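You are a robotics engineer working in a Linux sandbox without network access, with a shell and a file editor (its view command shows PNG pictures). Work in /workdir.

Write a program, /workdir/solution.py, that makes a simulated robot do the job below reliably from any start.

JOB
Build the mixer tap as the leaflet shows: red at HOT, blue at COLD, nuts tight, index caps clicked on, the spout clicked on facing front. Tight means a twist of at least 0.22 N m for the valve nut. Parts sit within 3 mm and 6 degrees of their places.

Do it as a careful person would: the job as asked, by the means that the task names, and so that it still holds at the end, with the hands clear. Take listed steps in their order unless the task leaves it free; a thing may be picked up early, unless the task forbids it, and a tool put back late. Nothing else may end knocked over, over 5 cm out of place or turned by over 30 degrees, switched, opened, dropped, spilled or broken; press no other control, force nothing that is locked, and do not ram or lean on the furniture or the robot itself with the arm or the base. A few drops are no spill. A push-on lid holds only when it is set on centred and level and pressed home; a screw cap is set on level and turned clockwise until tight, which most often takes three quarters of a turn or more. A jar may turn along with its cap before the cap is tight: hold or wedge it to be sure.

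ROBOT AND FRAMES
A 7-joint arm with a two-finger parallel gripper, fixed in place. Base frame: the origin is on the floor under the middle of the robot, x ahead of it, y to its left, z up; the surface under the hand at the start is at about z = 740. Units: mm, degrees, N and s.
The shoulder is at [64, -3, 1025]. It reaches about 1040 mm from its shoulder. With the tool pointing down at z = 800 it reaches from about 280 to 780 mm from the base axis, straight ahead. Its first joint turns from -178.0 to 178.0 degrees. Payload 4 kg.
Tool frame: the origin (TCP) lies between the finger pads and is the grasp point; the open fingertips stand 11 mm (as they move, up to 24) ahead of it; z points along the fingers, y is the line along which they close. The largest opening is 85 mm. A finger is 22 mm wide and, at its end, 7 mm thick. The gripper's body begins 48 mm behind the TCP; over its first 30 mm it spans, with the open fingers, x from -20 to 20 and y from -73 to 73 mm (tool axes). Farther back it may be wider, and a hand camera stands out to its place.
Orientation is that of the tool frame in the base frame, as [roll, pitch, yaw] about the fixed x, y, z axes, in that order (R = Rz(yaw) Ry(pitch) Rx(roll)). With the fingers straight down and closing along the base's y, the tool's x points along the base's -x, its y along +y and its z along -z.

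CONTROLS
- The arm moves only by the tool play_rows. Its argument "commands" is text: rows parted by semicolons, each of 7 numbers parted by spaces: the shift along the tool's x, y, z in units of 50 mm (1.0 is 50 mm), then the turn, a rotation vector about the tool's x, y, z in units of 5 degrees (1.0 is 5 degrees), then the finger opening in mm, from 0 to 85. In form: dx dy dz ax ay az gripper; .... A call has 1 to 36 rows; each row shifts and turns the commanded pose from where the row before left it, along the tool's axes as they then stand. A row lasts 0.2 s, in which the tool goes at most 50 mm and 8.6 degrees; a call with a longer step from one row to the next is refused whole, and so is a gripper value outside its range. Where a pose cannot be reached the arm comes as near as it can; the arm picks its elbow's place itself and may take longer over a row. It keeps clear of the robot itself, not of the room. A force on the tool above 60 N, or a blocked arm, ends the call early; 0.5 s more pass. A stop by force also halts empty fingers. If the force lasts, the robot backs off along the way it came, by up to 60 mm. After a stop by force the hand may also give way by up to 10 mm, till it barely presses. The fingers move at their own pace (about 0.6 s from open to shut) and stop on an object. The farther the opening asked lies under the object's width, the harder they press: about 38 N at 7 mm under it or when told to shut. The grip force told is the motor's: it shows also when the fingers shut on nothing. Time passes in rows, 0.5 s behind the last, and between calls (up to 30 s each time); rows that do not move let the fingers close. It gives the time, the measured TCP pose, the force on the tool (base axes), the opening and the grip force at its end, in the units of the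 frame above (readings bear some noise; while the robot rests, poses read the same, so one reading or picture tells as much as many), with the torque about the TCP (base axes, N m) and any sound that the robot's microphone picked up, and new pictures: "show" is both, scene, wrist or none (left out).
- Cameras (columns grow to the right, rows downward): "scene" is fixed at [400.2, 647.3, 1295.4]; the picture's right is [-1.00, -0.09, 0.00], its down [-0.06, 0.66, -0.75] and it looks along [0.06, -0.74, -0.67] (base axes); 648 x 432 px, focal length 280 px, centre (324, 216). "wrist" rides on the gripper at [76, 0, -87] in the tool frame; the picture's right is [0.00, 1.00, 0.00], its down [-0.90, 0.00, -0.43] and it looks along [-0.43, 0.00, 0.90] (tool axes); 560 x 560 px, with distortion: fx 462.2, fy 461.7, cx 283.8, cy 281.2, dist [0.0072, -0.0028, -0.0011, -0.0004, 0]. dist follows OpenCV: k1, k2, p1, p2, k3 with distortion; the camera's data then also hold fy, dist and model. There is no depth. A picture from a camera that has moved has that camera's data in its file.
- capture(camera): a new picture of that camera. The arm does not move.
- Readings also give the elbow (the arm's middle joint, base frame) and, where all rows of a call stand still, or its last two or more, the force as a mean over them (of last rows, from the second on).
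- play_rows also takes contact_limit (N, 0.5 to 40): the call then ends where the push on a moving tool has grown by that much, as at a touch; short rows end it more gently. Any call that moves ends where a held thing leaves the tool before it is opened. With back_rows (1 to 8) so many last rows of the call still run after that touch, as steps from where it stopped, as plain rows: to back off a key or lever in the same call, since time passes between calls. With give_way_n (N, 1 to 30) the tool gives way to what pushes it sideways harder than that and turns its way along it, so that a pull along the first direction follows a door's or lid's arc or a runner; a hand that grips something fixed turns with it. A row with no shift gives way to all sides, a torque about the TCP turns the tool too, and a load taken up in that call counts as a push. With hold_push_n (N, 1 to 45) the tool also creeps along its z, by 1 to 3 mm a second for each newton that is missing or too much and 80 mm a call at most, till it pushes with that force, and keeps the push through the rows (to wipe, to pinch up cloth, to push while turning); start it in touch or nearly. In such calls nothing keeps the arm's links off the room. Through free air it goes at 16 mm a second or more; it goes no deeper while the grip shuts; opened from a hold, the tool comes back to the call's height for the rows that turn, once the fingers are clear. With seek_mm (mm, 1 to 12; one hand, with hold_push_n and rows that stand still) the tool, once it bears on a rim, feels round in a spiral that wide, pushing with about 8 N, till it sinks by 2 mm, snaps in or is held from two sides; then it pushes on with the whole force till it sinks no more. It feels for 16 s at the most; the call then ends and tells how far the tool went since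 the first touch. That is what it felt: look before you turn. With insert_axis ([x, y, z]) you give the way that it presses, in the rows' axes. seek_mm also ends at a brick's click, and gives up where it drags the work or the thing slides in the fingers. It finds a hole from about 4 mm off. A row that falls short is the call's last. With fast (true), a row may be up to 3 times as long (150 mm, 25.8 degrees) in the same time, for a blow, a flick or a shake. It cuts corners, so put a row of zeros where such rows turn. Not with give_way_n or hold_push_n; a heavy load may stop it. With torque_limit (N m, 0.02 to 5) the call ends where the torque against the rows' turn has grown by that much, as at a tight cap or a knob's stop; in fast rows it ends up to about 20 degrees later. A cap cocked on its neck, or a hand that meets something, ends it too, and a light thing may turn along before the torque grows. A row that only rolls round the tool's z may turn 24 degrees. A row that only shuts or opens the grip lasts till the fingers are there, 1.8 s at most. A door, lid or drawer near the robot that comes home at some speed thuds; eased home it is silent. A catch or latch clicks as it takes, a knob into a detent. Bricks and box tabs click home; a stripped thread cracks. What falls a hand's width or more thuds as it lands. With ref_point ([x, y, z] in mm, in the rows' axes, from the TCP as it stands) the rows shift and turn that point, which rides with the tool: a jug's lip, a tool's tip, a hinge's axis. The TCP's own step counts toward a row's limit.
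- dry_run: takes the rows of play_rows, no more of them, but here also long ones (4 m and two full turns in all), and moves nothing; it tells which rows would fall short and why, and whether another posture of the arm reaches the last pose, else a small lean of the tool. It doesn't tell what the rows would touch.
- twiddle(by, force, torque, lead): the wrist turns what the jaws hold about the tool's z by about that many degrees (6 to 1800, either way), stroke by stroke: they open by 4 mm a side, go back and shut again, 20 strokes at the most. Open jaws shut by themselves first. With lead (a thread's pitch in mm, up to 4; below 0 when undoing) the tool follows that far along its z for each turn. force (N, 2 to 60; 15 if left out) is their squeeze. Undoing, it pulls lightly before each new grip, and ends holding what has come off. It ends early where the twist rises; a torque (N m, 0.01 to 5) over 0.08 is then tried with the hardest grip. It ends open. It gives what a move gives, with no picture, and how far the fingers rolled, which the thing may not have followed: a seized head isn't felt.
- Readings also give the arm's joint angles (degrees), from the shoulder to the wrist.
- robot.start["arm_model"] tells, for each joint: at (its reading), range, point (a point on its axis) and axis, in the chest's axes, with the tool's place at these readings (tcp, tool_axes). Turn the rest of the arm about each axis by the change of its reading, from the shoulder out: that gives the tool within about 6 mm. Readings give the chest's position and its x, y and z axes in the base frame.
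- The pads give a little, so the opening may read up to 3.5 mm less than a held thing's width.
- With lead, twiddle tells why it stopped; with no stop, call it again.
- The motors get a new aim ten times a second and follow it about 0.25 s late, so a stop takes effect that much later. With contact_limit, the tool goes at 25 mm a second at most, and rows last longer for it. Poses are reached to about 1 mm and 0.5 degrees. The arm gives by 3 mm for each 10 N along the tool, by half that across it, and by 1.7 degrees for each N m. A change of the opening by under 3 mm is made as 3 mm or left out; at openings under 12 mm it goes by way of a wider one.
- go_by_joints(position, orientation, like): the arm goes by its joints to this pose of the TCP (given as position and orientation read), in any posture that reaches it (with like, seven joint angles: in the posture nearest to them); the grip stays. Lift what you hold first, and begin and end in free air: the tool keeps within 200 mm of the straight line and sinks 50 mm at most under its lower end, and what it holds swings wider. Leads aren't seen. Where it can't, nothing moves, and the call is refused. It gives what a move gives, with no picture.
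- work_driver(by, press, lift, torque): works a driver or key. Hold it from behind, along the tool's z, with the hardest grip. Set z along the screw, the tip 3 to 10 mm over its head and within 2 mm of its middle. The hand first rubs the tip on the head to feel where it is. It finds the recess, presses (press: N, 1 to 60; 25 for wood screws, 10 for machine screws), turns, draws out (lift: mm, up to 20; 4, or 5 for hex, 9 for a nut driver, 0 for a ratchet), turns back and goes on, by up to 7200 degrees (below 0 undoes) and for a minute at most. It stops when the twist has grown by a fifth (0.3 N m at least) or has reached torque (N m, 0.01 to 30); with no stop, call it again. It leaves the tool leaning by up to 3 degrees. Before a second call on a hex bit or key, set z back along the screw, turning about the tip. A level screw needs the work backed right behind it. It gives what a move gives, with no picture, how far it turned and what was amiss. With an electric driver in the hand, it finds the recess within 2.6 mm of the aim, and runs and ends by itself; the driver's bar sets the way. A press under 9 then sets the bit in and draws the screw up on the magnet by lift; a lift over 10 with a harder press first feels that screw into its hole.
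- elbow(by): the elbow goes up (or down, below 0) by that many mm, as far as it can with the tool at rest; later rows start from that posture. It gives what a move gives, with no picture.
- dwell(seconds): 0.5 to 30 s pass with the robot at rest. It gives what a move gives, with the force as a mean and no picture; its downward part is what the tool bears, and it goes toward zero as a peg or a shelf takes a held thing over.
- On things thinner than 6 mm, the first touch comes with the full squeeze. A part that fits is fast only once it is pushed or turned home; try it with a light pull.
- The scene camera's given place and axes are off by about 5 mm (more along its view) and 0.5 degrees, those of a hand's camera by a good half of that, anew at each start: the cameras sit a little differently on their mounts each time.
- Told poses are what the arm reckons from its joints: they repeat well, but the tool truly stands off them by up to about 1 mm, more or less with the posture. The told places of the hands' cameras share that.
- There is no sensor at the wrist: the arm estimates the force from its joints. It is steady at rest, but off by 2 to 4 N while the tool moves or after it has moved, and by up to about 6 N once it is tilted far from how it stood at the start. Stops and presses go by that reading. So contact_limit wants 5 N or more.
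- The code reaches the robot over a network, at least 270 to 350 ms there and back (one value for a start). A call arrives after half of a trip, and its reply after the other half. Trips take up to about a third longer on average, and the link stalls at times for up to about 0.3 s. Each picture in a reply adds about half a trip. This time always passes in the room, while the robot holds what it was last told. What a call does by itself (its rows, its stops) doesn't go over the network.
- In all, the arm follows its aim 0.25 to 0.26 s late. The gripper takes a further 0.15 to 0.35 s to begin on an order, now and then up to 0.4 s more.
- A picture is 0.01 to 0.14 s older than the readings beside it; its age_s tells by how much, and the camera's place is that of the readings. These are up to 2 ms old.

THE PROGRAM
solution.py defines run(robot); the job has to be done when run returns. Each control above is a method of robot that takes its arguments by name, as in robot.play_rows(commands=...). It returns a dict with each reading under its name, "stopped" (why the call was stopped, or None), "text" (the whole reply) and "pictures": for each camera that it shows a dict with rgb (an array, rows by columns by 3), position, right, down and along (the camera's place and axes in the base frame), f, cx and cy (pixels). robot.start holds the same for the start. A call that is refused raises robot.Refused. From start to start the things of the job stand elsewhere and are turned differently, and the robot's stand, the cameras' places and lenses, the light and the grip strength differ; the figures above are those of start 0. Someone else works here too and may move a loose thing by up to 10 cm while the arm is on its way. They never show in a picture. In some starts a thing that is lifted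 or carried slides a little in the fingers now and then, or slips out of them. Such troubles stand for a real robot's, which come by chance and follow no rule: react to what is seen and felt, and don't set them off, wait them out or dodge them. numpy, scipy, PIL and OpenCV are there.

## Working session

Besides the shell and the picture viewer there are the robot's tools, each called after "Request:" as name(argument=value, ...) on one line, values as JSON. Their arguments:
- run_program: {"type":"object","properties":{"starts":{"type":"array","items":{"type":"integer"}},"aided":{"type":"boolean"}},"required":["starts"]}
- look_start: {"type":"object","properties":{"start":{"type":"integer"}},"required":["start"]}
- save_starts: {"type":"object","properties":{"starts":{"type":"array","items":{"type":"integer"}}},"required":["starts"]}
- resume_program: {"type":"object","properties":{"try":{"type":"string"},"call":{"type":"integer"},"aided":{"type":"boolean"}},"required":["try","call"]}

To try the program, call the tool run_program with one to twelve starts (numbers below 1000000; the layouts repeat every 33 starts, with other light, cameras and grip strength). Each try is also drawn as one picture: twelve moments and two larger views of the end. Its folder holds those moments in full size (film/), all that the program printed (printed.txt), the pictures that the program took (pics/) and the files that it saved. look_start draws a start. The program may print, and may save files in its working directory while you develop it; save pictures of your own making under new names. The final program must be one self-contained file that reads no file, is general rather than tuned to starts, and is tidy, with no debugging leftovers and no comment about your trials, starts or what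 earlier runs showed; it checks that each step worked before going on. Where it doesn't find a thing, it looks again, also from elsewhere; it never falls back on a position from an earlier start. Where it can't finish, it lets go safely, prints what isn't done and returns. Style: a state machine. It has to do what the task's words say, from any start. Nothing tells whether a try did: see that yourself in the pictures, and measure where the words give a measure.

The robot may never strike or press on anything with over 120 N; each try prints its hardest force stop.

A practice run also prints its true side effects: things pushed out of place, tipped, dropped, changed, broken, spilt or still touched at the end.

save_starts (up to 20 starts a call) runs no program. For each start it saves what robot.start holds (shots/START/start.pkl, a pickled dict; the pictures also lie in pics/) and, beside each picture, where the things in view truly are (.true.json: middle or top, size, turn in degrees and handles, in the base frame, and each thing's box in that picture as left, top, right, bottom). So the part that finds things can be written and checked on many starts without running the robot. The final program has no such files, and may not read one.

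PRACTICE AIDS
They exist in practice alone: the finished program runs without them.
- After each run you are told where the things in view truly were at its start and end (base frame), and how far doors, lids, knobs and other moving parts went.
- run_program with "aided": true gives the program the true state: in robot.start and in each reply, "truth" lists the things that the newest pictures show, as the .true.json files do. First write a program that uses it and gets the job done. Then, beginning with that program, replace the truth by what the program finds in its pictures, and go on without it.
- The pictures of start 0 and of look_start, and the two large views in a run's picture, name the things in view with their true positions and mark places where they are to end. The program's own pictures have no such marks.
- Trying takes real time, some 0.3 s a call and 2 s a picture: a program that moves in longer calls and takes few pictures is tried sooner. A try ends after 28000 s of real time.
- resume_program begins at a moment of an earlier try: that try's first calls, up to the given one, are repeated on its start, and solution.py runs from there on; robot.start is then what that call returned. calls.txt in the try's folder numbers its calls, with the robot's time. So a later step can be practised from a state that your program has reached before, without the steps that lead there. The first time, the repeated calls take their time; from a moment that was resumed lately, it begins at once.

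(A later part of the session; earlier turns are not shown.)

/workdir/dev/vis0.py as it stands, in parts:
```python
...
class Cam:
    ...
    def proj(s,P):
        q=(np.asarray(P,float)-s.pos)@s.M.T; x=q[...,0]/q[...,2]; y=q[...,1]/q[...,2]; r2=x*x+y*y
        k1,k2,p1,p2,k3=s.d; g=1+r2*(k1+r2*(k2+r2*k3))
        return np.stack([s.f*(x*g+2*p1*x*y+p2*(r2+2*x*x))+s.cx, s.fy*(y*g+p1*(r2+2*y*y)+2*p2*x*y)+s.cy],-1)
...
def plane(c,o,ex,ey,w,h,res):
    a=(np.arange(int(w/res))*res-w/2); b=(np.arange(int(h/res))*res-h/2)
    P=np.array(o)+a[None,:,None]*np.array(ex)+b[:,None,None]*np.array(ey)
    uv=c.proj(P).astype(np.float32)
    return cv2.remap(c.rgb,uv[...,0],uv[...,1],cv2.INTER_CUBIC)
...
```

Request:
run_program(starts=[44,45,46,47,48,49,50,51,52,53,54], aided=true)

```text
start 44: the program ran to its end; ended at 72 s after 32 calls; force stops 0; side effects: none; picture: runs/016_start44/film.png
truly, at the start (base frame, mm): red valve middle [683.0, 216.0, 771.0], turned -24.0 degrees; valve shroud middle [718.0, 394.0, 753.0], turned -2.0 degrees; cross handle middle [397.0, 43.0, 750.0], turned 159.0 degrees; blue valve middle [447.0, 116.0, 771.0], turned -157.0 degrees; valve shroud middle [789.0, 14.0, 753.0], turned -122.0 degrees; cross handle middle [494.0, -104.0, 750.0], turned 116.0 degrees; bearing ring middle [601.0, 434.0, 744.0], turned 79.0 degrees; spout collar middle [677.0, -271.0, 747.0], turned -59.0 degrees; valve nut middle [646.0, 281.0, 748.0], turned -104.0 degrees; red index cap middle [524.0, 337.0, 747.0], turned -85.0 degrees; valve nut middle [608.0, -153.0, 748.0], turned 159.0 degrees; blue index cap middle [563.0, -240.0, 747.0], turned 115.0 degrees; swan neck spout middle [725.0, 4.0, 838.0], turned -180.0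 degrees
truly, at the end (base frame, mm): red valve middle [683.0, 216.0, 771.0], turned -24.0 degrees; valve shroud middle [718.0, 394.0, 753.0], turned -2.0 degrees; cross handle middle [397.0, 43.0, 750.0], turned 159.0 degrees; blue valve middle [447.0, 116.0, 771.0], turned -157.0 degrees; valve shroud middle [789.0, 14.0, 753.0], turned -122.0 degrees; cross handle middle [494.0, -104.0, 750.0], turned 116.0 degrees; bearing ring middle [601.0, 434.0, 744.0], turned 79.0 degrees; spout collar middle [677.0, -271.0, 747.0], turned -59.0 degrees; valve nut middle [646.0, 281.0, 748.0], turned -104.0 degrees; red index cap middle [524.0, 337.0, 747.0], turned -85.0 degrees; valve nut middle [608.0, -153.0, 748.0], turned 159.0 degrees; blue index cap middle [563.0, -240.0, 747.0], turned 115.0 degrees; swan neck spout middle [725.0, 4.0, 838.0], turned -180.0 degrees; leaflet middle [880.0, 316.0, 873.0], turned -87.0 degrees

start 45: the program ran to its end; ended at 66 s after 30 calls; force stops 0; side effects: none; picture: runs/016_start45/film.png
truly, at the start (base frame, mm): red valve middle [569.0, 397.0, 771.0], turned 126.0 degrees; valve shroud middle [601.0, 301.0, 753.0], turned 101.0 degrees; cross handle middle [388.0, 363.0, 750.0], turned 32.0 degrees; blue valve middle [424.0, 20.0, 771.0], turned -72.0 degrees; valve shroud middle [320.0, -64.0, 753.0], turned 148.0 degrees; cross handle middle [738.0, -215.0, 750.0], turned 41.0 degrees; bearing ring middle [415.0, 75.0, 744.0], turned 27.0 degrees; spout collar middle [475.0, -328.0, 747.0], turned -122.0 degrees; valve nut middle [549.0, 221.0, 748.0], turned -115.0 degrees; red index cap middle [380.0, 184.0, 747.0], turned -120.0 degrees; valve nut middle [424.0, -121.0, 748.0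], turned 43.0 degrees; swan neck spout middle [675.0, -46.0, 838.0], turned 180.0 degrees
truly, at the end (base frame, mm): red valve middle [569.0, 397.0, 771.0], turned 126.0 degrees; valve shroud middle [601.0, 301.0, 753.0], turned 101.0 degrees; cross handle middle [388.0, 363.0, 750.0], turned 32.0 degrees; blue valve middle [424.0, 20.0, 771.0], turned -72.0 degrees; valve shroud middle [320.0, -64.0, 753.0], turned 148.0 degrees; cross handle middle [738.0, -215.0, 750.0], turned 41.0 degrees; bearing ring middle [415.0, 75.0, 744.0], turned 27.0 degrees; spout collar middle [475.0, -328.0, 747.0], turned -122.0 degrees; valve nut middle [549.0, 221.0, 748.0], turned -115.0 degrees; red index cap middle [380.0, 184.0, 747.0], turned -120.0 degrees; valve nut middle [424.0, -121.0, 748.0], turned 43.0 degrees; swan neck spout middle [675.0, -46.0, 838.0], turned 180.0 degrees; leaflet middle [845.0, 231.0, 873.0], turned -89.0 degrees
UNREACHABLE 10

start 46: the program ran to its end; ended at 81 s after 32 calls; force stops 0; side effects: none; picture: runs/016_start46/film.png
truly, at the start (base frame, mm): red valve middle [697.0, -103.0, 771.0], turned -102.0 degrees; valve shroud middle [497.0, -24.0, 753.0], turned 23.0 degrees; cross handle middle [761.0, 54.0, 750.0], turned 4.0 degrees; blue valve middle [435.0, -377.0, 771.0], turned 129.0 degrees; valve shroud middle [452.0, -236.0, 753.0], turned -63.0 degrees; cross handle middle [688.0, -535.0, 750.0], turned -164.0 degrees; bearing ring middle [769.0, 150.0, 744.0], turned 6.0 degrees; spout collar middle [786.0, -572.0, 747.0], turned -68.0 degrees; valve nut middle [622.0, -14.0, 748.0], turned -126.0 degrees; red index cap middle [662.0, 71.0, 747.0], turned -65.0 degrees; valve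 nut middle [519.0, -463.0, 748.0], turned 20.0 degrees; blue index cap middle [619.0, -436.0, 747.0], turned 37.0 degrees; swan neck spout middle [725.0, -296.0, 838.0], turned 180.0 degrees
truly, at the end (base frame, mm): valve shroud middle [497.0, -24.0, 753.0], turned 23.0 degrees; blue valve middle [435.0, -377.0, 771.0], turned 129.0 degrees; valve shroud middle [452.0, -236.0, 753.0], turned -63.0 degrees; cross handle middle [688.0, -535.0, 750.0], turned -164.0 degrees; spout collar middle [786.0, -572.0, 747.0], turned -68.0 degrees; valve nut middle [622.0, -14.0, 748.0], turned -126.0 degrees; valve nut middle [519.0, -463.0, 748.0], turned 20.0 degrees; blue index cap middle [619.0, -436.0, 747.0], turned 37.0 degrees; swan neck spout middle [725.0, -296.0, 838.0], turned 180.0 degrees; leaflet middle [909.0, -118.0, 873.0], turned -88.0 degrees

start 47: the program ran to its end; ended at 74 s after 32 calls; force stops 0; side effects: none; picture: runs/016_start47/film.png
truly, at the start (base frame, mm): red valve middle [730.0, -13.0, 771.0], turned 60.0 degrees; valve shroud middle [461.0, 236.0, 753.0], turned 126.0 degrees; cross handle middle [513.0, 100.0, 750.0], turned -70.0 degrees; blue valve middle [495.0, -109.0, 771.0], turned -52.0 degrees; valve shroud middle [547.0, -490.0, 753.0], turned 149.0 degrees; cross handle middle [475.0, -276.0, 750.0], turned -38.0 degrees; bearing ring middle [620.0, 248.0, 744.0], turned 46.0 degrees; spout collar middle [660.0, -355.0, 747.0], turned 20.0 degrees; valve nut middle [713.0, 168.0, 748.0], turned 113.0 degrees; red index cap middle [431.0, 72.0, 747.0], turned -59.0 degrees; valve nut middle [594.0, -280.0, 748.0], turned -120.0 degrees; blue index cap middle [583.0, -368.0, 747.0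], turned -99.0 degrees; swan neck spout middle [725.0, -146.0, 838.0], turned 180.0 degrees
truly, at the end (base frame, mm): red valve middle [730.0, -13.0, 771.0], turned 60.0 degrees; valve shroud middle [461.0, 236.0, 753.0], turned 126.0 degrees; cross handle middle [513.0, 100.0, 750.0], turned -70.0 degrees; blue valve middle [495.0, -109.0, 771.0], turned -52.0 degrees; valve shroud middle [547.0, -490.0, 753.0], turned 149.0 degrees; cross handle middle [475.0, -276.0, 750.0], turned -38.0 degrees; bearing ring middle [620.0, 248.0, 744.0], turned 46.0 degrees; spout collar middle [660.0, -355.0, 747.0], turned 20.0 degrees; valve nut middle [713.0, 168.0, 748.0], turned 113.0 degrees; red index cap middle [431.0, 72.0, 747.0], turned -59.0 degrees; valve nut middle [594.0, -280.0, 748.0], turned -120.0 degrees; blue index cap middle [583.0, -368.0, 747.0], turned -99.0 degrees; swan neck spout middle [725.0, -146.0, 838.0], turned 180.0 degrees; leaflet middle [919.0, 104.0, 873.0], turned -91.0 degrees

start 48: the program ran to its end; ended at 73 s after 32 calls; force stops 0; side effects: none; picture: runs/016_start48/film.png
truly, at the start (base frame, mm): red valve middle [678.0, 310.0, 771.0], turned -96.0 degrees; valve shroud middle [790.0, 146.0, 753.0], turned 146.0 degrees; cross handle middle [603.0, 296.0, 750.0], turned 109.0 degrees; blue valve middle [505.0, -46.0, 771.0], turned -42.0 degrees; valve shroud middle [486.0, -156.0, 753.0], turned 28.0 degrees; cross handle middle [592.0, -370.0, 750.0], turned 63.0 degrees; bearing ring middle [767.0, 39.0, 744.0], turned -157.0 degrees; spout collar middle [912.0, -224.0, 747.0], turned 155.0 degrees; valve nut middle [649.0, 166.0, 748.0], turned -77.0 degrees; red index cap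 middle [583.0, 177.0, 747.0], turned -111.0 degrees; valve nut middle [689.0, -256.0, 748.0], turned -148.0 degrees; blue index cap middle [658.0, -321.0, 747.0], turned -75.0 degrees; swan neck spout middle [775.0, -96.0, 838.0], turned 180.0 degrees
truly, at the end (base frame, mm): red valve middle [678.0, 310.0, 771.0], turned -96.0 degrees; valve shroud middle [790.0, 146.0, 753.0], turned 146.0 degrees; cross handle middle [603.0, 296.0, 750.0], turned 109.0 degrees; blue valve middle [505.0, -46.0, 771.0], turned -42.0 degrees; valve shroud middle [486.0, -156.0, 753.0], turned 28.0 degrees; cross handle middle [592.0, -370.0, 750.0], turned 63.0 degrees; bearing ring middle [767.0, 39.0, 744.0], turned -157.0 degrees; spout collar middle [912.0, -224.0, 747.0], turned 155.0 degrees; valve nut middle [649.0, 166.0, 748.0], turned -77.0 degrees; red index cap middle [583.0, 177.0, 747.0], turned -111.0 degrees; valve nut middle [689.0, -256.0, 748.0], turned -148.0 degrees; blue index cap middle [658.0, -321.0, 747.0], turned -75.0 degrees; swan neck spout middle [775.0, -96.0, 838.0], turned 180.0 degrees; leaflet middle [962.0, 104.0, 873.0], turned -93.0 degrees

start 49: the program ran to its end; ended at 69 s after 32 calls; force stops 0; side effects: none; picture: runs/016_start49/film.png
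truly, at the start (base frame, mm): red valve middle [517.0, 289.0, 771.0], turned -18.0 degrees; valve shroud middle [728.0, 250.0, 753.0], turned -132.0 degrees; cross handle middle [714.0, 339.0, 750.0], turned -79.0 degrees; blue valve middle [864.0, -112.0, 771.0], turned 75.0 degrees; valve shroud middle [417.0, -86.0, 753.0], turned 61.0 degrees; cross handle middle [472.0, 128.0, 750.0], turned -40.0 degrees; bearing ring middle [749.0, 153.0, 744.0], turned -82.0 degrees; spout collar middle [717.0, -308.0, 747.0], turned 27.0 degrees; valve nut middle [600.0, 303.0, 748.0], turned 52.0 degrees; red index cap middle [474.0, 231.0, 747.0], turned -171.0 degrees; valve nut middle [493.0, -171.0, 748.0], turned -79.0 degrees; blue index cap middle [580.0, -158.0, 747.0], turned -85.0 degrees; swan neck spout middle [725.0, 4.0, 838.0], turned 180.0 degrees
truly, at the end (base frame, mm): red valve middle [517.0, 289.0, 771.0], turned -18.0 degrees; valve shroud middle [728.0, 250.0, 753.0], turned -132.0 degrees; cross handle middle [714.0, 339.0, 750.0], turned -79.0 degrees; blue valve middle [864.0, -112.0, 771.0], turned 75.0 degrees; valve shroud middle [417.0, -86.0, 753.0], turned 61.0 degrees; cross handle middle [472.0, 128.0, 750.0], turned -40.0 degrees; spout collar middle [717.0, -308.0, 747.0], turned 27.0 degrees; valve nut middle [600.0, 303.0, 748.0], turned 52.0 degrees; red index cap middle [474.0, 231.0, 747.0], turned -171.0 degrees; valve nut middle [493.0, -171.0, 748.0], turned -79.0 degrees; blue index cap middle [580.0, -158.0, 747.0], turned -85.0 degrees; swan neck spout middle [725.0, 4.0, 838.0], turned 180.0 degrees; leaflet middle [891.0, 288.0, 873.0], turned -88.0 degrees

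start 50: the program ran to its end; ended at 70 s after 32 calls; force stops 0; side effects: none; picture: runs/016_start50/film.png
truly, at the start (base frame, mm): red valve middle [481.0, -88.0, 771.0], turned -162.0 degrees; valve shroud middle [441.0, -25.0, 753.0], turned 11.0 degrees; cross handle middle [556.0, 319.0, 750.0], turned 142.0 degrees; blue valve middle [650.0, -365.0, 771.0], turned 145.0 degrees; valve shroud middle [827.0, -99.0, 753.0], turned 120.0 degrees; cross handle middle [418.0, -352.0, 750.0], turned 84.0 degrees; bearing ring middle [712.0, 44.0, 744.0], turned -176.0 degrees; spout collar middle [439.0, -212.0, 747.0], turned 57.0 degrees; valve nut middle [662.0, 169.0, 748.0], turned -112.0 degrees; red index cap middle [568.0, 167.0, 747.0], turned 8.0 degrees; valve nut middle [678.0, -243.0, 748.0], turned -50.0 degrees; swan neck spout middle [725.0, -96.0, 838.0], turned -180.0 degrees
truly, at the end (base frame, mm): red valve middle [481.0, -88.0, 771.0], turned -162.0 degrees; valve shroud middle [441.0, -25.0, 753.0], turned 11.0 degrees; cross handle middle [556.0, 319.0, 750.0], turned 142.0 degrees; blue valve middle [650.0, -365.0, 771.0], turned 145.0 degrees; valve shroud middle [827.0, -99.0, 753.0], turned 120.0 degrees; cross handle middle [418.0, -352.0, 750.0], turned 84.0 degrees; bearing ring middle [712.0, 44.0, 744.0], turned -176.0 degrees; spout collar middle [439.0, -212.0, 747.0], turned 57.0 degrees; valve nut middle [662.0, 169.0, 748.0], turned -112.0 degrees; red index cap middle [568.0, 167.0, 747.0], turned 8.0 degrees; valve nut middle [678.0, -243.0, 748.0], turned -50.0 degrees; swan neck spout middle [725.0, -96.0, 838.0], turned -180.0 degrees; leaflet middle [893.0, 209.0, 873.0], turned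 -88.0 degrees

start 51: the program ran to its end; ended at 69 s after 32 calls; force stops 0; side effects: none; picture: runs/016_start51/film.png
truly, at the start (base frame, mm): red valve middle [568.0, 157.0, 771.0], turned 127.0 degrees; valve shroud middle [716.0, 87.0, 753.0], turned 94.0 degrees; cross handle middle [663.0, 278.0, 750.0], turned -48.0 degrees; blue valve middle [457.0, 37.0, 771.0], turned 175.0 degrees; valve shroud middle [808.0, -307.0, 753.0], turned 166.0 degrees; cross handle middle [660.0, -346.0, 750.0], turned 166.0 degrees; bearing ring middle [759.0, 349.0, 744.0], turned 172.0 degrees; spout collar middle [439.0, -298.0, 747.0], turned 145.0 degrees; valve nut middle [725.0, 171.0, 748.0], turned -108.0 degrees; red index cap middle [454.0, 174.0, 747.0], turned -101.0 degrees; valve nut middle [632.0, -257.0, 748.0], turned -110.0 degrees; blue index cap middle [523.0, -300.0, 747.0], turned -54.0 degrees; swan neck spout middle [725.0, -96.0, 838.0], turned 180.0 degrees
truly, at the end (base frame, mm): blue valve middle [457.0, 37.0, 771.0], turned 175.0 degrees; valve shroud middle [808.0, -307.0, 753.0], turned 166.0 degrees; cross handle middle [660.0, -346.0, 750.0], turned 166.0 degrees; spout collar middle [439.0, -298.0, 747.0], turned 145.0 degrees; red index cap middle [454.0, 174.0, 747.0], turned -101.0 degrees; valve nut middle [632.0, -257.0, 748.0], turned -110.0 degrees; blue index cap middle [523.0, -300.0, 747.0], turned -54.0 degrees; swan neck spout middle [725.0, -96.0, 838.0], turned 180.0 degrees; leaflet middle [917.0, 124.0, 873.0], turned -92.0 degrees

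start 52: the program ran to its end; ended at 69 s after 30 calls; force stops 0; side effects: none; picture: runs/016_start52/film.png
truly, at the start (base frame, mm): red valve middle [653.0, 303.0, 771.0], turned -117.0 degrees; valve shroud middle [652.0, 137.0, 753.0], turned -176.0 degrees; cross handle middle [424.0, 339.0, 750.0], turned 12.0 degrees; blue valve middle [669.0, -250.0, 771.0], turned -35.0 degrees; valve shroud middle [843.0, -95.0, 753.0], turned -79.0 degrees; cross handle middle [380.0, -213.0, 750.0], turned 144.0 degrees; bearing ring middle [444.0, 61.0, 744.0], turned 114.0 degrees; spout collar middle [828.0, 8.0, 747.0], turned 148.0 degrees; valve nut middle [670.0, 205.0, 748.0], turned -105.0 degrees; red index cap middle [513.0, 330.0, 747.0], turned -18.0 degrees; valve nut middle [652.0, -130.0, 748.0], turned -68.0 degrees; blue index cap middle [517.0, -173.0, 747.0], turned 102.0 degrees; swan neck spout middle [675.0, 4.0, 838.0], turned 180.0 degrees
truly, at the end (base frame, mm): red valve middle [653.0, 303.0, 771.0], turned -117.0 degrees; valve shroud middle [652.0, 137.0, 753.0], turned -176.0 degrees; cross handle middle [424.0, 339.0, 750.0], turned 12.0 degrees; valve shroud middle [843.0, -95.0, 753.0], turned -79.0 degrees; cross handle middle [380.0, -213.0, 750.0], turned 144.0 degrees; bearing ring middle [444.0, 61.0, 744.0], turned 114.0 degrees; spout collar middle [828.0, 8.0, 747.0], turned 148.0 degrees; valve nut middle [670.0, 205.0, 748.0], turned -105.0 degrees; red index cap middle [513.0, 330.0, 747.0], turned -18.0 degrees; valve nut middle [652.0, -130.0, 748.0], turned -68.0 degrees; swan neck spout middle [675.0, 4.0, 838.0], turned 180.0 degrees; leaflet middle [847.0, 310.0, 873.0], turned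 -85.0 degrees
UNREACHABLE 10

start 53: the program ran to its end; ended at 74 s after 32 calls; force stops 0; side effects: none; picture: runs/016_start53/film.png
truly, at the start (base frame, mm): red valve middle [467.0, 111.0, 771.0], turned -139.0 degrees; valve shroud middle [702.0, 397.0, 753.0], turned 34.0 degrees; cross handle middle [434.0, 506.0, 750.0], turned 119.0 degrees; blue valve middle [804.0, -28.0, 771.0], turned -127.0 degrees; valve shroud middle [426.0, -97.0, 753.0], turned 58.0 degrees; cross handle middle [650.0, -163.0, 750.0], turned 60.0 degrees; bearing ring middle [463.0, 309.0, 744.0], turned -146.0 degrees; spout collar middle [489.0, -4.0, 747.0], turned 128.0 degrees; valve nut middle [620.0, 441.0, 748.0], turned -156.0 degrees; red index cap middle [603.0, 378.0, 747.0], turned -58.0 degrees; valve nut middle [646.0, -73.0, 748.0], turned -114.0 degrees; blue index cap middle [667.0, -9.0, 747.0], turned -85.0 degrees; swan neck spout middle [725.0, 104.0, 838.0], turned 180.0 degrees
truly, at the end (base frame, mm): red valve middle [467.0, 111.0, 771.0], turned -139.0 degrees; cross handle middle [434.0, 506.0, 750.0], turned 119.0 degrees; blue valve middle [804.0, -28.0, 771.0], turned -127.0 degrees; valve shroud middle [426.0, -97.0, 753.0], turned 58.0 degrees; cross handle middle [650.0, -163.0, 750.0], turned 60.0 degrees; bearing ring middle [463.0, 309.0, 744.0], turned -146.0 degrees; spout collar middle [489.0, -4.0, 747.0], turned 128.0 degrees; valve nut middle [646.0, -73.0, 748.0], turned -114.0 degrees; blue index cap middle [667.0, -9.0, 747.0], turned -85.0 degrees; swan neck spout middle [725.0, 104.0, 838.0], turned 180.0 degrees; leaflet middle [882.0, 417.0, 873.0], turned -97.0 degrees

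start 54: the program ran to its end; ended at 75 s after 32 calls; force stops 0; side effects: none; picture: runs/016_start54/film.png
truly, at the start (base frame, mm): red valve middle [728.0, 300.0, 771.0], turned 165.0 degrees; valve shroud middle [705.0, 226.0, 753.0], turned 118.0 degrees; cross handle middle [449.0, 105.0, 750.0], turned -62.0 degrees; blue valve middle [424.0, -133.0, 771.0], turned 35.0 degrees; valve shroud middle [813.0, 5.0, 753.0], turned 154.0 degrees; cross handle middle [548.0, -304.0, 750.0], turned 3.0 degrees; bearing ring middle [632.0, 309.0, 744.0], turned -170.0 degrees; spout collar middle [698.0, -295.0, 747.0], turned 44.0 degrees; valve nut middle [490.0, 240.0, 748.0], turned -98.0 degrees; red index cap middle [515.0, 345.0, 747.0], turned -96.0 degrees; valve nut middle [605.0, -129.0, 748.0], turned -106.0 degrees; blue index cap middle [546.0, -206.0, 747.0], turned -97.0 degrees; swan neck spout middle [725.0, 4.0, 838.0], turned 180.0 degrees
truly, at the end (base frame, mm): red valve middle [728.0, 300.0, 771.0], turned 165.0 degrees; valve shroud middle [705.0, 226.0, 753.0], turned 118.0 degrees; cross handle middle [449.0, 105.0, 750.0], turned -62.0 degrees; blue valve middle [424.0, -133.0, 771.0], turned 35.0 degrees; valve shroud middle [813.0, 5.0, 753.0], turned 154.0 degrees; cross handle middle [548.0, -304.0, 750.0], turned 3.0 degrees; bearing ring middle [632.0, 309.0, 744.0], turned -170.0 degrees; valve nut middle [490.0, 240.0, 748.0], turned -98.0 degrees; red index cap middle [515.0, 345.0, 747.0], turned -96.0 degrees; valve nut middle [605.0, -129.0, 748.0], turned -106.0 degrees; swan neck spout middle [725.0, 4.0, 838.0], turned 180.0 degrees
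```

Request:
run_program(starts=[55,56,57,58,59,60,61,62,63,64,65], aided=true)

```text
start 55: the program ran to its end; ended at 72 s after 32 calls; force stops 0; side effects: none; picture: runs/017_start55/film.png
truly, at the start (base frame, mm): red valve middle [434.0, 25.0, 771.0], turned -114.0 degrees; valve shroud middle [701.0, 226.0, 753.0], turned 115.0 degrees; cross handle middle [719.0, 89.0, 750.0], turned -161.0 degrees; blue valve middle [555.0, -335.0, 771.0], turned -133.0 degrees; valve shroud middle [705.0, -257.0, 753.0], turned 129.0 degrees; cross handle middle [474.0, -123.0, 750.0], turned -148.0 degrees; bearing ring middle [688.0, 321.0, 744.0], turned 175.0 degrees; spout collar middle [817.0, -142.0, 747.0], turned -118.0 degrees; valve nut middle [579.0, 225.0, 748.0], turned -98.0 degrees; red index cap middle [522.0, 248.0, 747.0], turned -97.0 degrees; valve nut middle [601.0, -173.0, 748.0], turned -94.0 degrees; blue index cap middle [448.0, -247.0, 747.0], turned -106.0 degrees; swan neck spout middle [725.0, -46.0, 838.0], turned 180.0 degrees
truly, at the end (base frame, mm): red valve middle [434.0, 25.0, 771.0], turned -114.0 degrees; valve shroud middle [701.0, 226.0, 753.0], turned 115.0 degrees; cross handle middle [719.0, 89.0, 750.0], turned -161.0 degrees; blue valve middle [555.0, -335.0, 771.0], turned -133.0 degrees; valve shroud middle [705.0, -257.0, 753.0], turned 129.0 degrees; cross handle middle [474.0, -123.0, 750.0], turned -148.0 degrees; bearing ring middle [688.0, 321.0, 744.0], turned 175.0 degrees; spout collar middle [817.0, -142.0, 747.0], turned -118.0 degrees; valve nut middle [579.0, 225.0, 748.0], turned -98.0 degrees; red index cap middle [522.0, 248.0, 747.0], turned -97.0 degrees;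 valve nut middle [601.0, -173.0, 748.0], turned -94.0 degrees; swan neck spout middle [725.0, -46.0, 838.0], turned 180.0 degrees

start 56: the program ran to its end; ended at 73 s after 32 calls; force stops 0; side effects: none; picture: runs/017_start56/film.png
truly, at the start (base frame, mm): red valve middle [479.0, 12.0, 771.0], turned -65.0 degrees; valve shroud middle [470.0, 285.0, 753.0], turned -17.0 degrees; cross handle middle [697.0, 224.0, 750.0], turned -20.0 degrees; blue valve middle [712.0, -234.0, 771.0], turned 74.0 degrees; valve shroud middle [831.0, -30.0, 753.0], turned -86.0 degrees; cross handle middle [842.0, -159.0, 750.0], turned -68.0 degrees; bearing ring middle [489.0, 152.0, 744.0], turned 155.0 degrees; spout collar middle [618.0, -242.0, 747.0], turned 56.0 degrees; valve nut middle [644.0, 305.0, 748.0], turned -64.0 degrees; red index cap middle [579.0, 363.0, 747.0], turned -117.0 degrees; valve nut middle [489.0, -130.0, 748.0], turned -38.0 degrees; blue index cap middle [439.0, -62.0, 747.0], turned -127.0 degrees; swan neck spout middle [725.0, 4.0, 838.0], turned 180.0 degrees
truly, at the end (base frame, mm): red valve middle [479.0, 12.0, 771.0], turned -65.0 degrees; valve shroud middle [470.0, 285.0, 753.0], turned -17.0 degrees; cross handle middle [697.0, 224.0, 750.0], turned -20.0 degrees; valve shroud middle [831.0, -30.0, 753.0], turned -86.0 degrees; cross handle middle [842.0, -159.0, 750.0], turned -68.0 degrees; bearing ring middle [489.0, 152.0, 744.0], turned 155.0 degrees; spout collar middle [618.0, -242.0, 747.0], turned 56.0 degrees; valve nut middle [644.0, 305.0, 748.0], turned -64.0 degrees; red index cap middle [579.0, 363.0, 747.0], turned -117.0 degrees; valve nut middle [489.0, -130.0, 748.0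], turned -38.0 degrees; blue index cap middle [439.0, -62.0, 747.0], turned -127.0 degrees; swan neck spout middle [725.0, 4.0, 838.0], turned 180.0 degrees; leaflet middle [905.0, 310.0, 873.0], turned -87.0 degrees

start 57: the program ran to its end; ended at 74 s after 32 calls; force stops 0; side effects: none; picture: runs/017_start57/film.png
truly, at the start (base frame, mm): red valve middle [573.0, 348.0, 771.0], turned -73.0 degrees; valve shroud middle [442.0, 249.0, 753.0], turned -122.0 degrees; cross handle middle [676.0, 164.0, 750.0], turned -2.0 degrees; blue valve middle [741.0, 23.0, 771.0], turned 87.0 degrees; valve shroud middle [767.0, -308.0, 753.0], turned -129.0 degrees; cross handle middle [543.0, -422.0, 750.0], turned 56.0 degrees; bearing ring middle [677.0, 84.0, 744.0], turned -19.0 degrees; spout collar middle [647.0, -336.0, 747.0], turned -109.0 degrees; valve nut middle [599.0, 173.0, 748.0], turned -84.0 degrees; red index cap middle [423.0, 160.0, 747.0], turned -95.0 degrees; valve nut middle [511.0, -210.0, 748.0], turned 76.0 degrees; blue index cap middle [587.0, -316.0, 747.0], turned 73.0 degrees; swan neck spout middle [725.0, -96.0, 838.0], turned -180.0 degrees
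truly, at the end (base frame, mm): red valve middle [573.0, 348.0, 771.0], turned -73.0 degrees; valve shroud middle [442.0, 249.0, 753.0], turned -122.0 degrees; cross handle middle [676.0, 164.0, 750.0], turned -2.0 degrees; blue valve middle [741.0, 23.0, 771.0], turned 87.0 degrees; valve shroud middle [767.0, -308.0, 753.0], turned -129.0 degrees; cross handle middle [543.0, -422.0, 750.0], turned 56.0 degrees; bearing ring middle [677.0, 84.0, 744.0], turned -19.0 degrees; spout collar middle [647.0, -336.0, 747.0], turned -109.0 degrees; valve nut middle [599.0, 173.0, 748.0], turned -84.0 degrees; red index cap middle [423.0, 160.0, 747.0], turned -95.0 degrees; valve nut middle [511.0, -210.0, 748.0], turned 76.0 degrees; swan neck spout middle [725.0, -96.0, 838.0], turned -180.0 degrees

start 58: the program ran to its end; ended at 74 s after 32 calls; force stops 0; side effects: none; picture: runs/017_start58/film.png
truly, at the start (base frame, mm): red valve middle [669.0, 306.0, 771.0], turned -88.0 degrees; valve shroud middle [508.0, 326.0, 753.0], turned 118.0 degrees; cross handle middle [613.0, 372.0, 750.0], turned 73.0 degrees; blue valve middle [494.0, -197.0, 771.0], turned 0.0 degrees; valve shroud middle [796.0, -286.0, 753.0], turned 76.0 degrees; cross handle middle [589.0, -325.0, 750.0], turned 119.0 degrees; bearing ring middle [753.0, 84.0, 744.0], turned -113.0 degrees; spout collar middle [910.0, -93.0, 747.0], turned -61.0 degrees; valve nut middle [689.0, 222.0, 748.0], turned -103.0 degrees; red index cap middle [496.0, 197.0, 747.0], turned -125.0 degrees; valve nut middle [714.0, -206.0, 748.0], turned 9.0 degrees; blue index cap middle [524.0, -111.0, 747.0], turned 97.0 degrees; swan neck spout middle [775.0, -46.0, 838.0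], turned 180.0 degrees
truly, at the end (base frame, mm): red valve middle [669.0, 306.0, 771.0], turned -88.0 degrees; valve shroud middle [508.0, 326.0, 753.0], turned 118.0 degrees; cross handle middle [613.0, 372.0, 750.0], turned 73.0 degrees; blue valve middle [494.0, -197.0, 771.0], turned 0.0 degrees; valve shroud middle [796.0, -286.0, 753.0], turned 76.0 degrees; cross handle middle [589.0, -325.0, 750.0], turned 119.0 degrees; bearing ring middle [753.0, 84.0, 744.0], turned -113.0 degrees; spout collar middle [910.0, -93.0, 747.0], turned -61.0 degrees; valve nut middle [689.0, 222.0, 748.0], turned -103.0 degrees; red index cap middle [496.0, 197.0, 747.0], turned -125.0 degrees; valve nut middle [714.0, -206.0, 748.0], turned 9.0 degrees; blue index cap middle [524.0, -111.0, 747.0], turned 97.0 degrees; swan neck spout middle [775.0, -46.0, 838.0], turned 180.0 degrees; leaflet middle [934.0, 289.0, 873.0], turned -79.0 degrees

start 59: the program ran to its end; ended at 74 s after 32 calls; force stops 0; side effects: none; picture: runs/017_start59/film.png
truly, at the start (base frame, mm): red valve middle [701.0, 115.0, 771.0], turned -176.0 degrees; valve shroud middle [354.0, 83.0, 753.0], turned 170.0 degrees; cross handle middle [648.0, 298.0, 750.0], turned -173.0 degrees; blue valve middle [493.0, -349.0, 771.0], turned -102.0 degrees; valve shroud middle [487.0, -92.0, 753.0], turned -131.0 degrees; cross handle middle [571.0, -450.0, 750.0], turned -55.0 degrees; bearing ring middle [766.0, 6.0, 744.0], turned -97.0 degrees; spout collar middle [809.0, -286.0, 747.0], turned -50.0 degrees; valve nut middle [499.0, 144.0, 748.0], turned 172.0 degrees; red index cap middle [503.0, 70.0, 747.0], turned 177.0 degrees; valve nut middle [679.0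, -289.0, 748.0], turned -81.0 degrees; blue index cap middle [595.0, -323.0, 747.0], turned 81.0 degrees; swan neck spout middle [725.0, -146.0, 838.0], turned 180.0 degrees
truly, at the end (base frame, mm): valve shroud middle [354.0, 83.0, 753.0], turned 170.0 degrees; cross handle middle [648.0, 298.0, 750.0], turned -173.0 degrees; blue valve middle [493.0, -349.0, 771.0], turned -102.0 degrees; valve shroud middle [487.0, -92.0, 753.0], turned -131.0 degrees; cross handle middle [571.0, -450.0, 750.0], turned -55.0 degrees; spout collar middle [809.0, -286.0, 747.0], turned -50.0 degrees; valve nut middle [499.0, 144.0, 748.0], turned 172.0 degrees; red index cap middle [503.0, 70.0, 747.0], turned 177.0 degrees; valve nut middle [679.0, -289.0, 748.0], turned -81.0 degrees; blue index cap middle [595.0, -323.0, 747.0], turned 81.0 degrees; swan neck spout middle [725.0, -146.0, 838.0], turned 180.0 degrees; leaflet middle [914.0, 32.0, 873.0], turned -91.0 degrees

start 60: the program ran to its end; ended at 70 s after 32 calls; force stops 0; side effects: none; picture: runs/017_start60/film.png
truly, at the start (base frame, mm): red valve middle [627.0, 337.0, 771.0], turned 14.0 degrees; valve shroud middle [391.0, 115.0, 753.0], turned -54.0 degrees; cross handle middle [485.0, 95.0, 750.0], turned -154.0 degrees; blue valve middle [470.0, -298.0, 771.0], turned -65.0 degrees; valve shroud middle [843.0, 26.0, 753.0], turned -51.0 degrees; cross handle middle [907.0, -246.0, 750.0], turned -52.0 degrees; bearing ring middle [696.0, 84.0, 744.0], turned 85.0 degrees; spout collar middle [491.0, -166.0, 747.0], turned -137.0 degrees; valve nut middle [516.0, 202.0, 748.0], turned -113.0 degrees; red index cap middle [608.0, 234.0, 747.0], turned 145.0 degrees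; valve nut middle [632.0, -207.0, 748.0], turned -99.0 degrees; blue index cap middle [666.0, -282.0, 747.0], turned -72.0 degrees; swan neck spout middle [725.0, -46.0, 838.0], turned 180.0 degrees
truly, at the end (base frame, mm): red valve middle [627.0, 337.0, 771.0], turned 14.0 degrees; valve shroud middle [391.0, 115.0, 753.0], turned -54.0 degrees; cross handle middle [485.0, 95.0, 750.0], turned -154.0 degrees; blue valve middle [470.0, -298.0, 771.0], turned -65.0 degrees; valve shroud middle [843.0, 26.0, 753.0], turned -51.0 degrees; cross handle middle [907.0, -246.0, 750.0], turned -52.0 degrees; bearing ring middle [696.0, 84.0, 744.0], turned 85.0 degrees; spout collar middle [491.0, -166.0, 747.0], turned -137.0 degrees; valve nut middle [516.0, 202.0, 748.0], turned -113.0 degrees; red index cap middle [608.0, 234.0, 747.0], turned 145.0 degrees; valve nut middle [632.0, -207.0, 748.0], turned -99.0 degrees; swan neck spout middle [725.0, -46.0, 838.0], turned 180.0 degrees

start 61: the program ran to its end; ended at 72 s after 32 calls; force stops 0; side effects: none; picture: runs/017_start61/film.png
truly, at the start (base frame, mm): red valve middle [483.0, -50.0, 771.0], turned -168.0 degrees; valve shroud middle [471.0, 85.0, 753.0], turned 58.0 degrees; cross handle middle [699.0, 464.0, 750.0], turned 116.0 degrees; blue valve middle [736.0, -172.0, 771.0], turned 171.0 degrees; valve shroud middle [829.0, -82.0, 753.0], turned -21.0 degrees; cross handle middle [851.0, -189.0, 750.0], turned 127.0 degrees; bearing ring middle [718.0, 177.0, 744.0], turned 164.0 degrees; spout collar middle [566.0, -259.0, 747.0], turned -148.0 degrees; valve nut middle [627.0, 308.0, 748.0], turned -99.0 degrees; red index cap middle [458.0, 307.0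, 747.0], turned -78.0 degrees; valve nut middle [667.0, -140.0, 748.0], turned -173.0 degrees; blue index cap middle [530.0, -127.0, 747.0], turned -86.0 degrees; swan neck spout middle [725.0, 4.0, 838.0], turned 180.0 degrees
truly, at the end (base frame, mm): red valve middle [483.0, -50.0, 771.0], turned -168.0 degrees; valve shroud middle [471.0, 85.0, 753.0], turned 58.0 degrees; cross handle middle [699.0, 464.0, 750.0], turned 116.0 degrees; blue valve middle [736.0, -172.0, 771.0], turned 171.0 degrees; valve shroud middle [829.0, -82.0, 753.0], turned -21.0 degrees; cross handle middle [851.0, -189.0, 750.0], turned 127.0 degrees; bearing ring middle [718.0, 177.0, 744.0], turned 164.0 degrees; spout collar middle [566.0, -259.0, 747.0], turned -148.0 degrees; valve nut middle [627.0, 308.0, 748.0], turned -99.0 degrees; red index cap middle [458.0, 307.0, 747.0], turned -78.0 degrees; valve nut middle [667.0, -140.0, 748.0], turned -173.0 degrees; blue index cap middle [530.0, -127.0, 747.0], turned -86.0 degrees; swan neck spout middle [725.0, 4.0, 838.0], turned 180.0 degrees; leaflet middle [894.0, 310.0, 873.0], turned -85.0 degrees

start 62: the program ran to its end; ended at 75 s after 32 calls; force stops 0; side effects: none; picture: runs/017_start62/film.png
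truly, at the start (base frame, mm): red valve middle [505.0, -19.0, 771.0], turned -130.0 degrees; valve shroud middle [652.0, 356.0, 753.0], turned -85.0 degrees; cross handle middle [420.0, 109.0, 750.0], turned -164.0 degrees; blue valve middle [792.0, -189.0, 771.0], turned 72.0 degrees; valve shroud middle [708.0, -158.0, 753.0], turned -47.0 degrees; cross handle middle [743.0, -264.0, 750.0], turned -99.0 degrees; bearing ring middle [673.0, 447.0, 744.0], turned -94.0 degrees; spout collar middle [518.0, -264.0, 747.0], turned 97.0 degrees; valve nut middle [500.0, 294.0, 748.0], turned -91.0 degrees; red index cap middle [636.0, 279.0, 747.0], turned -50.0 degrees; valve nut middle [606.0, -166.0, 748.0], turned -92.0 degrees; blue index cap middle [504.0, -105.0, 747.0], turned -119.0 degrees; swan neck spout middle [725.0, 4.0, 838.0], turned 180.0 degrees
truly, at the end (base frame, mm): red valve middle [505.0, -19.0, 771.0], turned -130.0 degrees; valve shroud middle [652.0, 356.0, 753.0], turned -85.0 degrees; cross handle middle [420.0, 109.0, 750.0], turned -164.0 degrees; blue valve middle [792.0, -189.0, 771.0], turned 72.0 degrees; valve shroud middle [708.0, -158.0, 753.0], turned -47.0 degrees; bearing ring middle [673.0, 447.0, 744.0], turned -94.0 degrees; spout collar middle [518.0, -264.0, 747.0], turned 97.0 degrees; valve nut middle [500.0, 294.0, 748.0], turned -91.0 degrees; red index cap middle [636.0, 279.0, 747.0], turned -50.0 degrees; valve nut middle [606.0, -166.0, 748.0], turned -92.0 degrees; blue index cap middle [504.0, -105.0, 747.0], turned -119.0 degrees; swan neck spout middle [725.0, 4.0, 838.0], turned 180.0 degrees; leaflet middle [886.0, 221.0, 873.0], turned -85.0 degrees

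start 63: the program ran to its end; ended at 77 s after 32 calls; force stops 0; side effects: none; picture: runs/017_start63/film.png
truly, at the start (base frame, mm): red valve middle [504.0, 438.0, 771.0], turned -90.0 degrees; valve shroud middle [471.0, 120.0, 753.0], turned -134.0 degrees; cross handle middle [642.0, 361.0, 750.0], turned 162.0 degrees; blue valve middle [880.0, -55.0, 771.0], turned -172.0 degrees; valve shroud middle [488.0, -44.0, 753.0], turned 42.0 degrees; cross handle middle [363.0, -47.0, 750.0], turned -112.0 degrees; bearing ring middle [713.0, 193.0, 744.0], turned -163.0 degrees; spout collar middle [672.0, -310.0, 747.0], turned 10.0 degrees; valve nut middle [481.0, 202.0, 748.0], turned 131.0 degrees; red index cap middle [548.0, 358.0, 747.0], turned -73.0 degrees; valve nut middle [716.0, -136.0, 748.0], turned -54.0 degrees; blue index cap middle [485.0, -180.0, 747.0], turned -117.0 degrees; swan neck spout middle [725.0, 4.0, 838.0], turned 180.0 degrees
truly, at the end (base frame, mm): red valve middle [504.0, 438.0, 771.0], turned -90.0 degrees; valve shroud middle [471.0, 120.0, 753.0], turned -134.0 degrees; cross handle middle [642.0, 361.0, 750.0], turned 162.0 degrees; blue valve middle [880.0, -55.0, 771.0], turned -172.0 degrees; valve shroud middle [488.0, -44.0, 753.0], turned 42.0 degrees; cross handle middle [363.0, -47.0, 750.0], turned -112.0 degrees; bearing ring middle [713.0, 193.0, 744.0], turned -163.0 degrees; spout collar middle [672.0, -310.0, 747.0], turned 10.0 degrees; valve nut middle [481.0, 202.0, 748.0], turned 131.0 degrees; red index cap middle [548.0, 358.0, 747.0], turned -73.0 degrees; valve nut middle [716.0, -136.0, 748.0], turned -54.0 degrees; blue index cap middle [485.0, -180.0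, 747.0], turned -117.0 degrees; swan neck spout middle [725.0, 4.0, 838.0], turned 180.0 degrees; leaflet middle [877.0, 247.0, 873.0], turned -93.0 degrees

start 64: the program ran to its end; ended at 67 s after 32 calls; force stops 0; side effects: none; picture: runs/017_start64/film.png
truly, at the start (base frame, mm): red valve middle [436.0, -3.0, 771.0], turned -169.0 degrees; valve shroud middle [362.0, 97.0, 753.0], turned 71.0 degrees; cross handle middle [696.0, 351.0, 750.0], turned 24.0 degrees; blue valve middle [789.0, -184.0, 771.0], turned -92.0 degrees; valve shroud middle [647.0, -431.0, 753.0], turned -136.0 degrees; cross handle middle [780.0, -282.0, 750.0], turned 93.0 degrees; bearing ring middle [474.0, 142.0, 744.0], turned -43.0 degrees; spout collar middle [556.0, -436.0, 747.0], turned 92.0 degrees; valve nut middle [733.0, 188.0, 748.0], turned -85.0 degrees; red index cap middle [457.0, 211.0, 747.0], turned -95.0 degrees; valve nut middle [481.0, -211.0, 748.0], turned 177.0 degrees; blue index cap middle [629.0, -307.0, 747.0], turned -70.0 degrees; swan neck spout middle [725.0, -96.0, 838.0], turned 180.0 degrees
truly, at the end (base frame, mm): red valve middle [436.0, -3.0, 771.0], turned -169.0 degrees; valve shroud middle [362.0, 97.0, 753.0], turned 71.0 degrees; cross handle middle [696.0, 351.0, 750.0], turned 24.0 degrees; blue valve middle [789.0, -184.0, 771.0], turned -92.0 degrees; valve shroud middle [647.0, -431.0, 753.0], turned -136.0 degrees; cross handle middle [780.0, -282.0, 750.0], turned 93.0 degrees; bearing ring middle [474.0, 142.0, 744.0], turned -43.0 degrees; spout collar middle [556.0, -436.0, 747.0], turned 92.0 degrees; red index cap middle [457.0, 211.0, 747.0], turned -95.0 degrees; valve nut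 middle [481.0, -211.0, 748.0], turned 177.0 degrees; blue index cap middle [629.0, -307.0, 747.0], turned -70.0 degrees; swan neck spout middle [725.0, -96.0, 838.0], turned 180.0 degrees; leaflet middle [899.0, 217.0, 873.0], turned -95.0 degrees

start 65: the program ran to its end; ended at 69 s after 32 calls; force stops 0; side effects: none; picture: runs/017_start65/film.png
truly, at the start (base frame, mm): red valve middle [106.0, -684.0, 771.0], turned 86.0 degrees; valve shroud middle [214.0, -671.0, 753.0], turned 9.0 degrees; cross handle middle [224.0, -357.0, 750.0], turned 165.0 degrees; blue valve middle [167.0, -443.0, 771.0], turned 52.0 degrees; valve shroud middle [-76.0, -448.0, 753.0], turned -93.0 degrees; cross handle middle [-262.0, -401.0, 750.0], turned 81.0 degrees; bearing ring middle [305.0, -656.0, 744.0], turned 138.0 degrees; spout collar middle [10.0, -459.0, 747.0], turned -180.0 degrees; valve nut middle [297.0, -589.0, 748.0], turned -158.0 degrees; red index cap middle [367.0, -530.0, 747.0], turned 13.0 degrees; valve nut middle [-168.0, -647.0, 748.0], turned -79.0 degrees; blue index cap middle [-191.0, -447.0, 747.0], turned 120.0 degrees; swan neck spout middle [4.0, -675.0, 838.0], turned 90.0 degrees
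truly, at the end (base frame, mm): red valve middle [106.0, -684.0, 771.0], turned 86.0 degrees; valve shroud middle [214.0, -671.0, 753.0], turned 9.0 degrees; cross handle middle [224.0, -357.0, 750.0], turned 165.0 degrees; blue valve middle [167.0, -443.0, 771.0], turned 52.0 degrees; cross handle middle [-262.0, -401.0, 750.0], turned 81.0 degrees; bearing ring middle [305.0, -656.0, 744.0], turned 138.0 degrees; spout collar middle [10.0, -459.0, 747.0], turned -180.0 degrees; valve nut middle [297.0, -589.0, 748.0], turned -158.0 degrees; red index cap middle [367.0, -530.0, 747.0], turned 13.0 degrees; valve nut middle [-168.0, -647.0, 748.0], turned -79.0 degrees; blue index cap middle [-191.0, -447.0, 747.0], turned 120.0 degrees; swan neck spout middle [4.0, -675.0, 838.0], turned 90.0 degrees; leaflet middle [243.0, -823.0, 873.0], turned -178.0 degrees
```

```bash
cd /workdir; cat > dev/data.py <<'E'
import pickle,glob,re,numpy as np
def load(s):
    f=sorted(glob.glob(f'/workdir/runs/01[567]_start{s}/data.pkl'))[-1]
    return pickle.load(open(f,'rb'))
STARTS=range(33,66)
E
cat > /tmp/a.py <<'E'
import sys; sys.path.insert(0,'dev')
from data import *
import cv2
ims=[]
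for s in STARTS:
    d=load(s); sv=[x for x in d['shots'] if x['tag']=='survey']
    ims.append(cv2.resize(sv[4]['pic']['rgb'][:,:,::-1],(240,240),interpolation=cv2.INTER_AREA))
    cv2.putText(ims[-1],str(s),(5,20),0,0.6,(0,255,255),2)
while len(ims)%7: ims.append(ims[0]*0)
cv2.imwrite('view/m.png',np.vstack([np.hstack(ims[k:k+7]) for k in range(0,len(ims),7)]))
E
python3 /tmp/a.py
```

```text
(no output)
```

View /workdir/view/m.png

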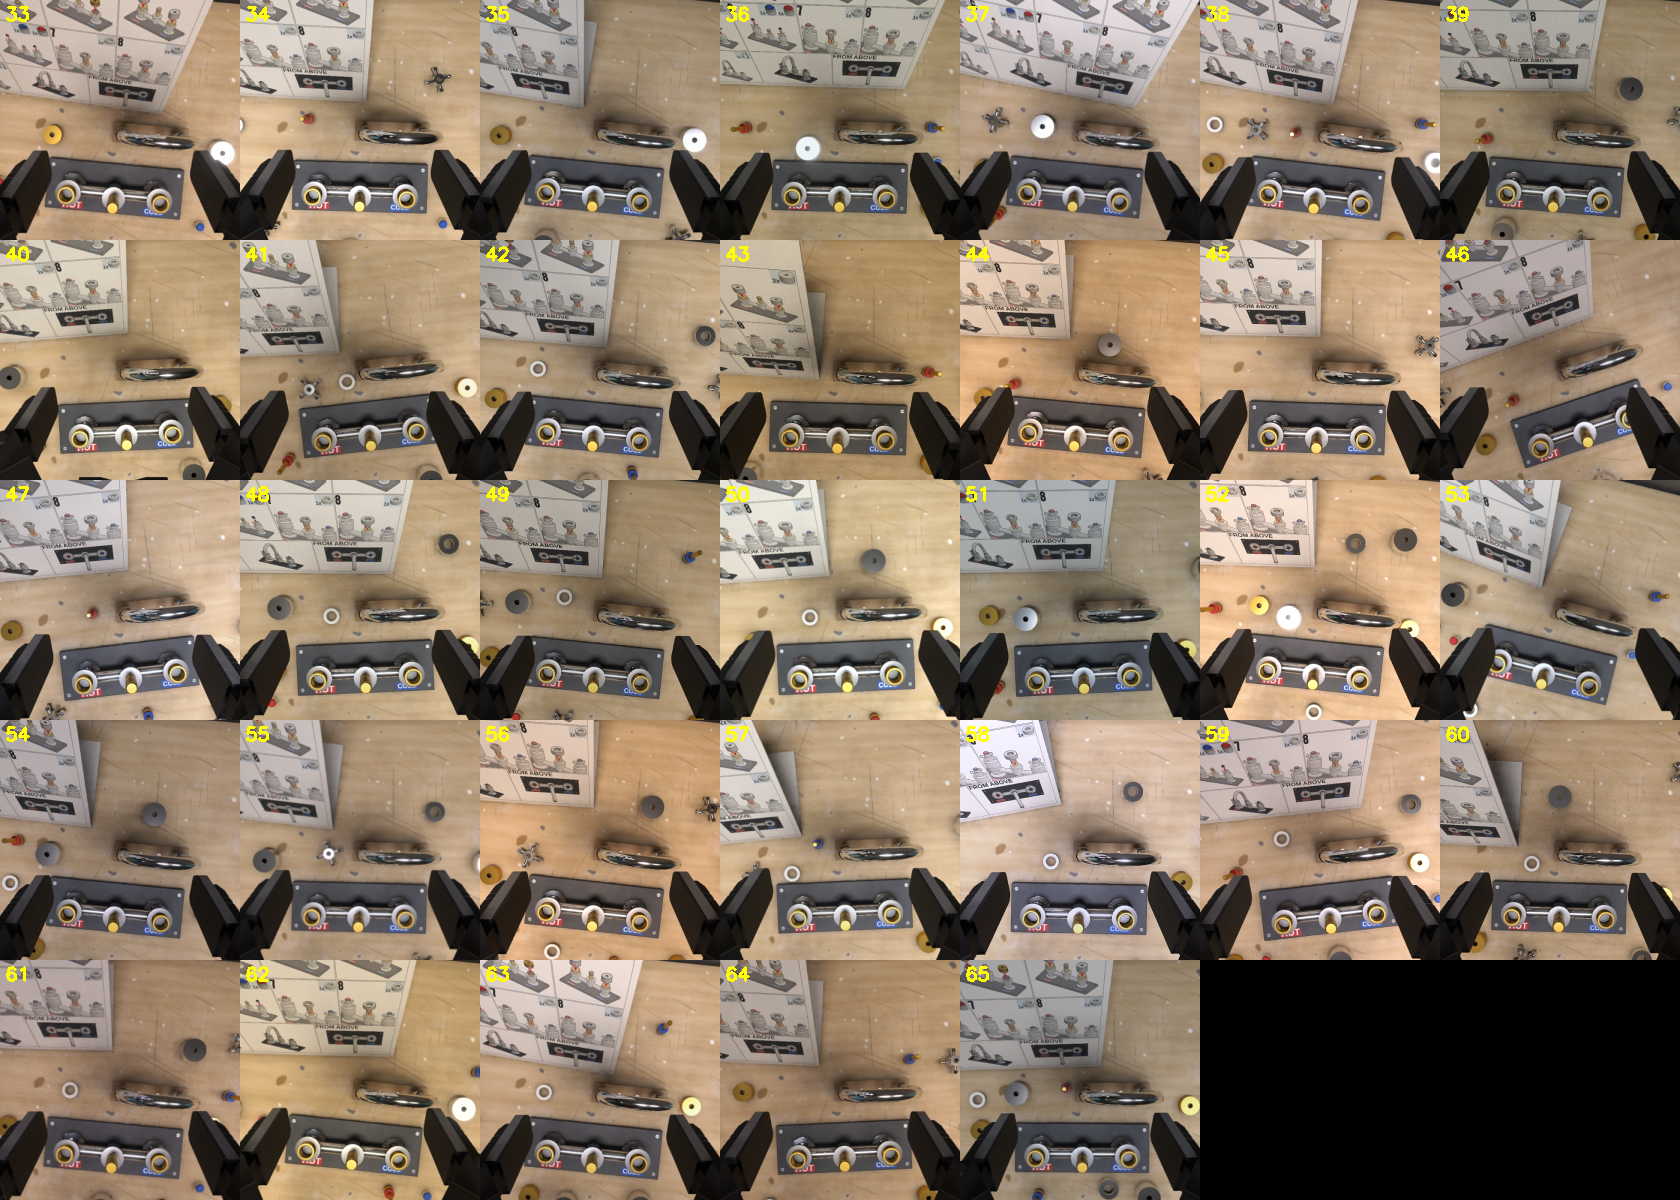

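```bash
cd /workdir; cat > /tmp/a.py <<'E'
import sys; sys.path.insert(0,'dev')
from data import *
from vis0 import *
import cv2,random
random.seed(1)
K={}
for s in STARTS:
    d=load(s)
    for x in d['shots']:
        if x['tag']!='survey': continue
        c=Cam(x['pic'])
        for t in d['T']:
            if t['name'] in('leaflet','swan neck spout'): continue
            P=np.array([*t['centre'][:2],t['foot_top_z'][1] if t['size'][2]<50 else 760])
            u,v=c.proj(P)
            if 30<u<530 and 30<v<530 and not (v>320 and abs(u-280)>130):
                K.setdefault(t['name'],[]).append((c,P))
rows=[]
for k in sorted(K):
    L=random.sample(K[k],14)
    rows.append(np.hstack([plane(c,P,[0,-1,0],[-1,0,0],80,80,2/3)[:,:,::-1] for c,P in L]))
    print(k,len(K[k]))
cv2.imwrite('view/m.png',np.vstack(rows))
print({k:v for k,v in x['pic'].items() if k!='rgb'})
E
python3 /tmp/a.py
```

```text
Traceback (most recent call last):
  File "/tmp/a.py", line 8, in <module>
    d=load(s)
  File "/workdir/dev/vis0.py", line 20, in load
    def load(f): return Cam(pickle.load(open(f,'rb'))['pic'])
                                        ~~~~^^^^^^^^
OSError: [Errno 9] Bad file descriptor
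```

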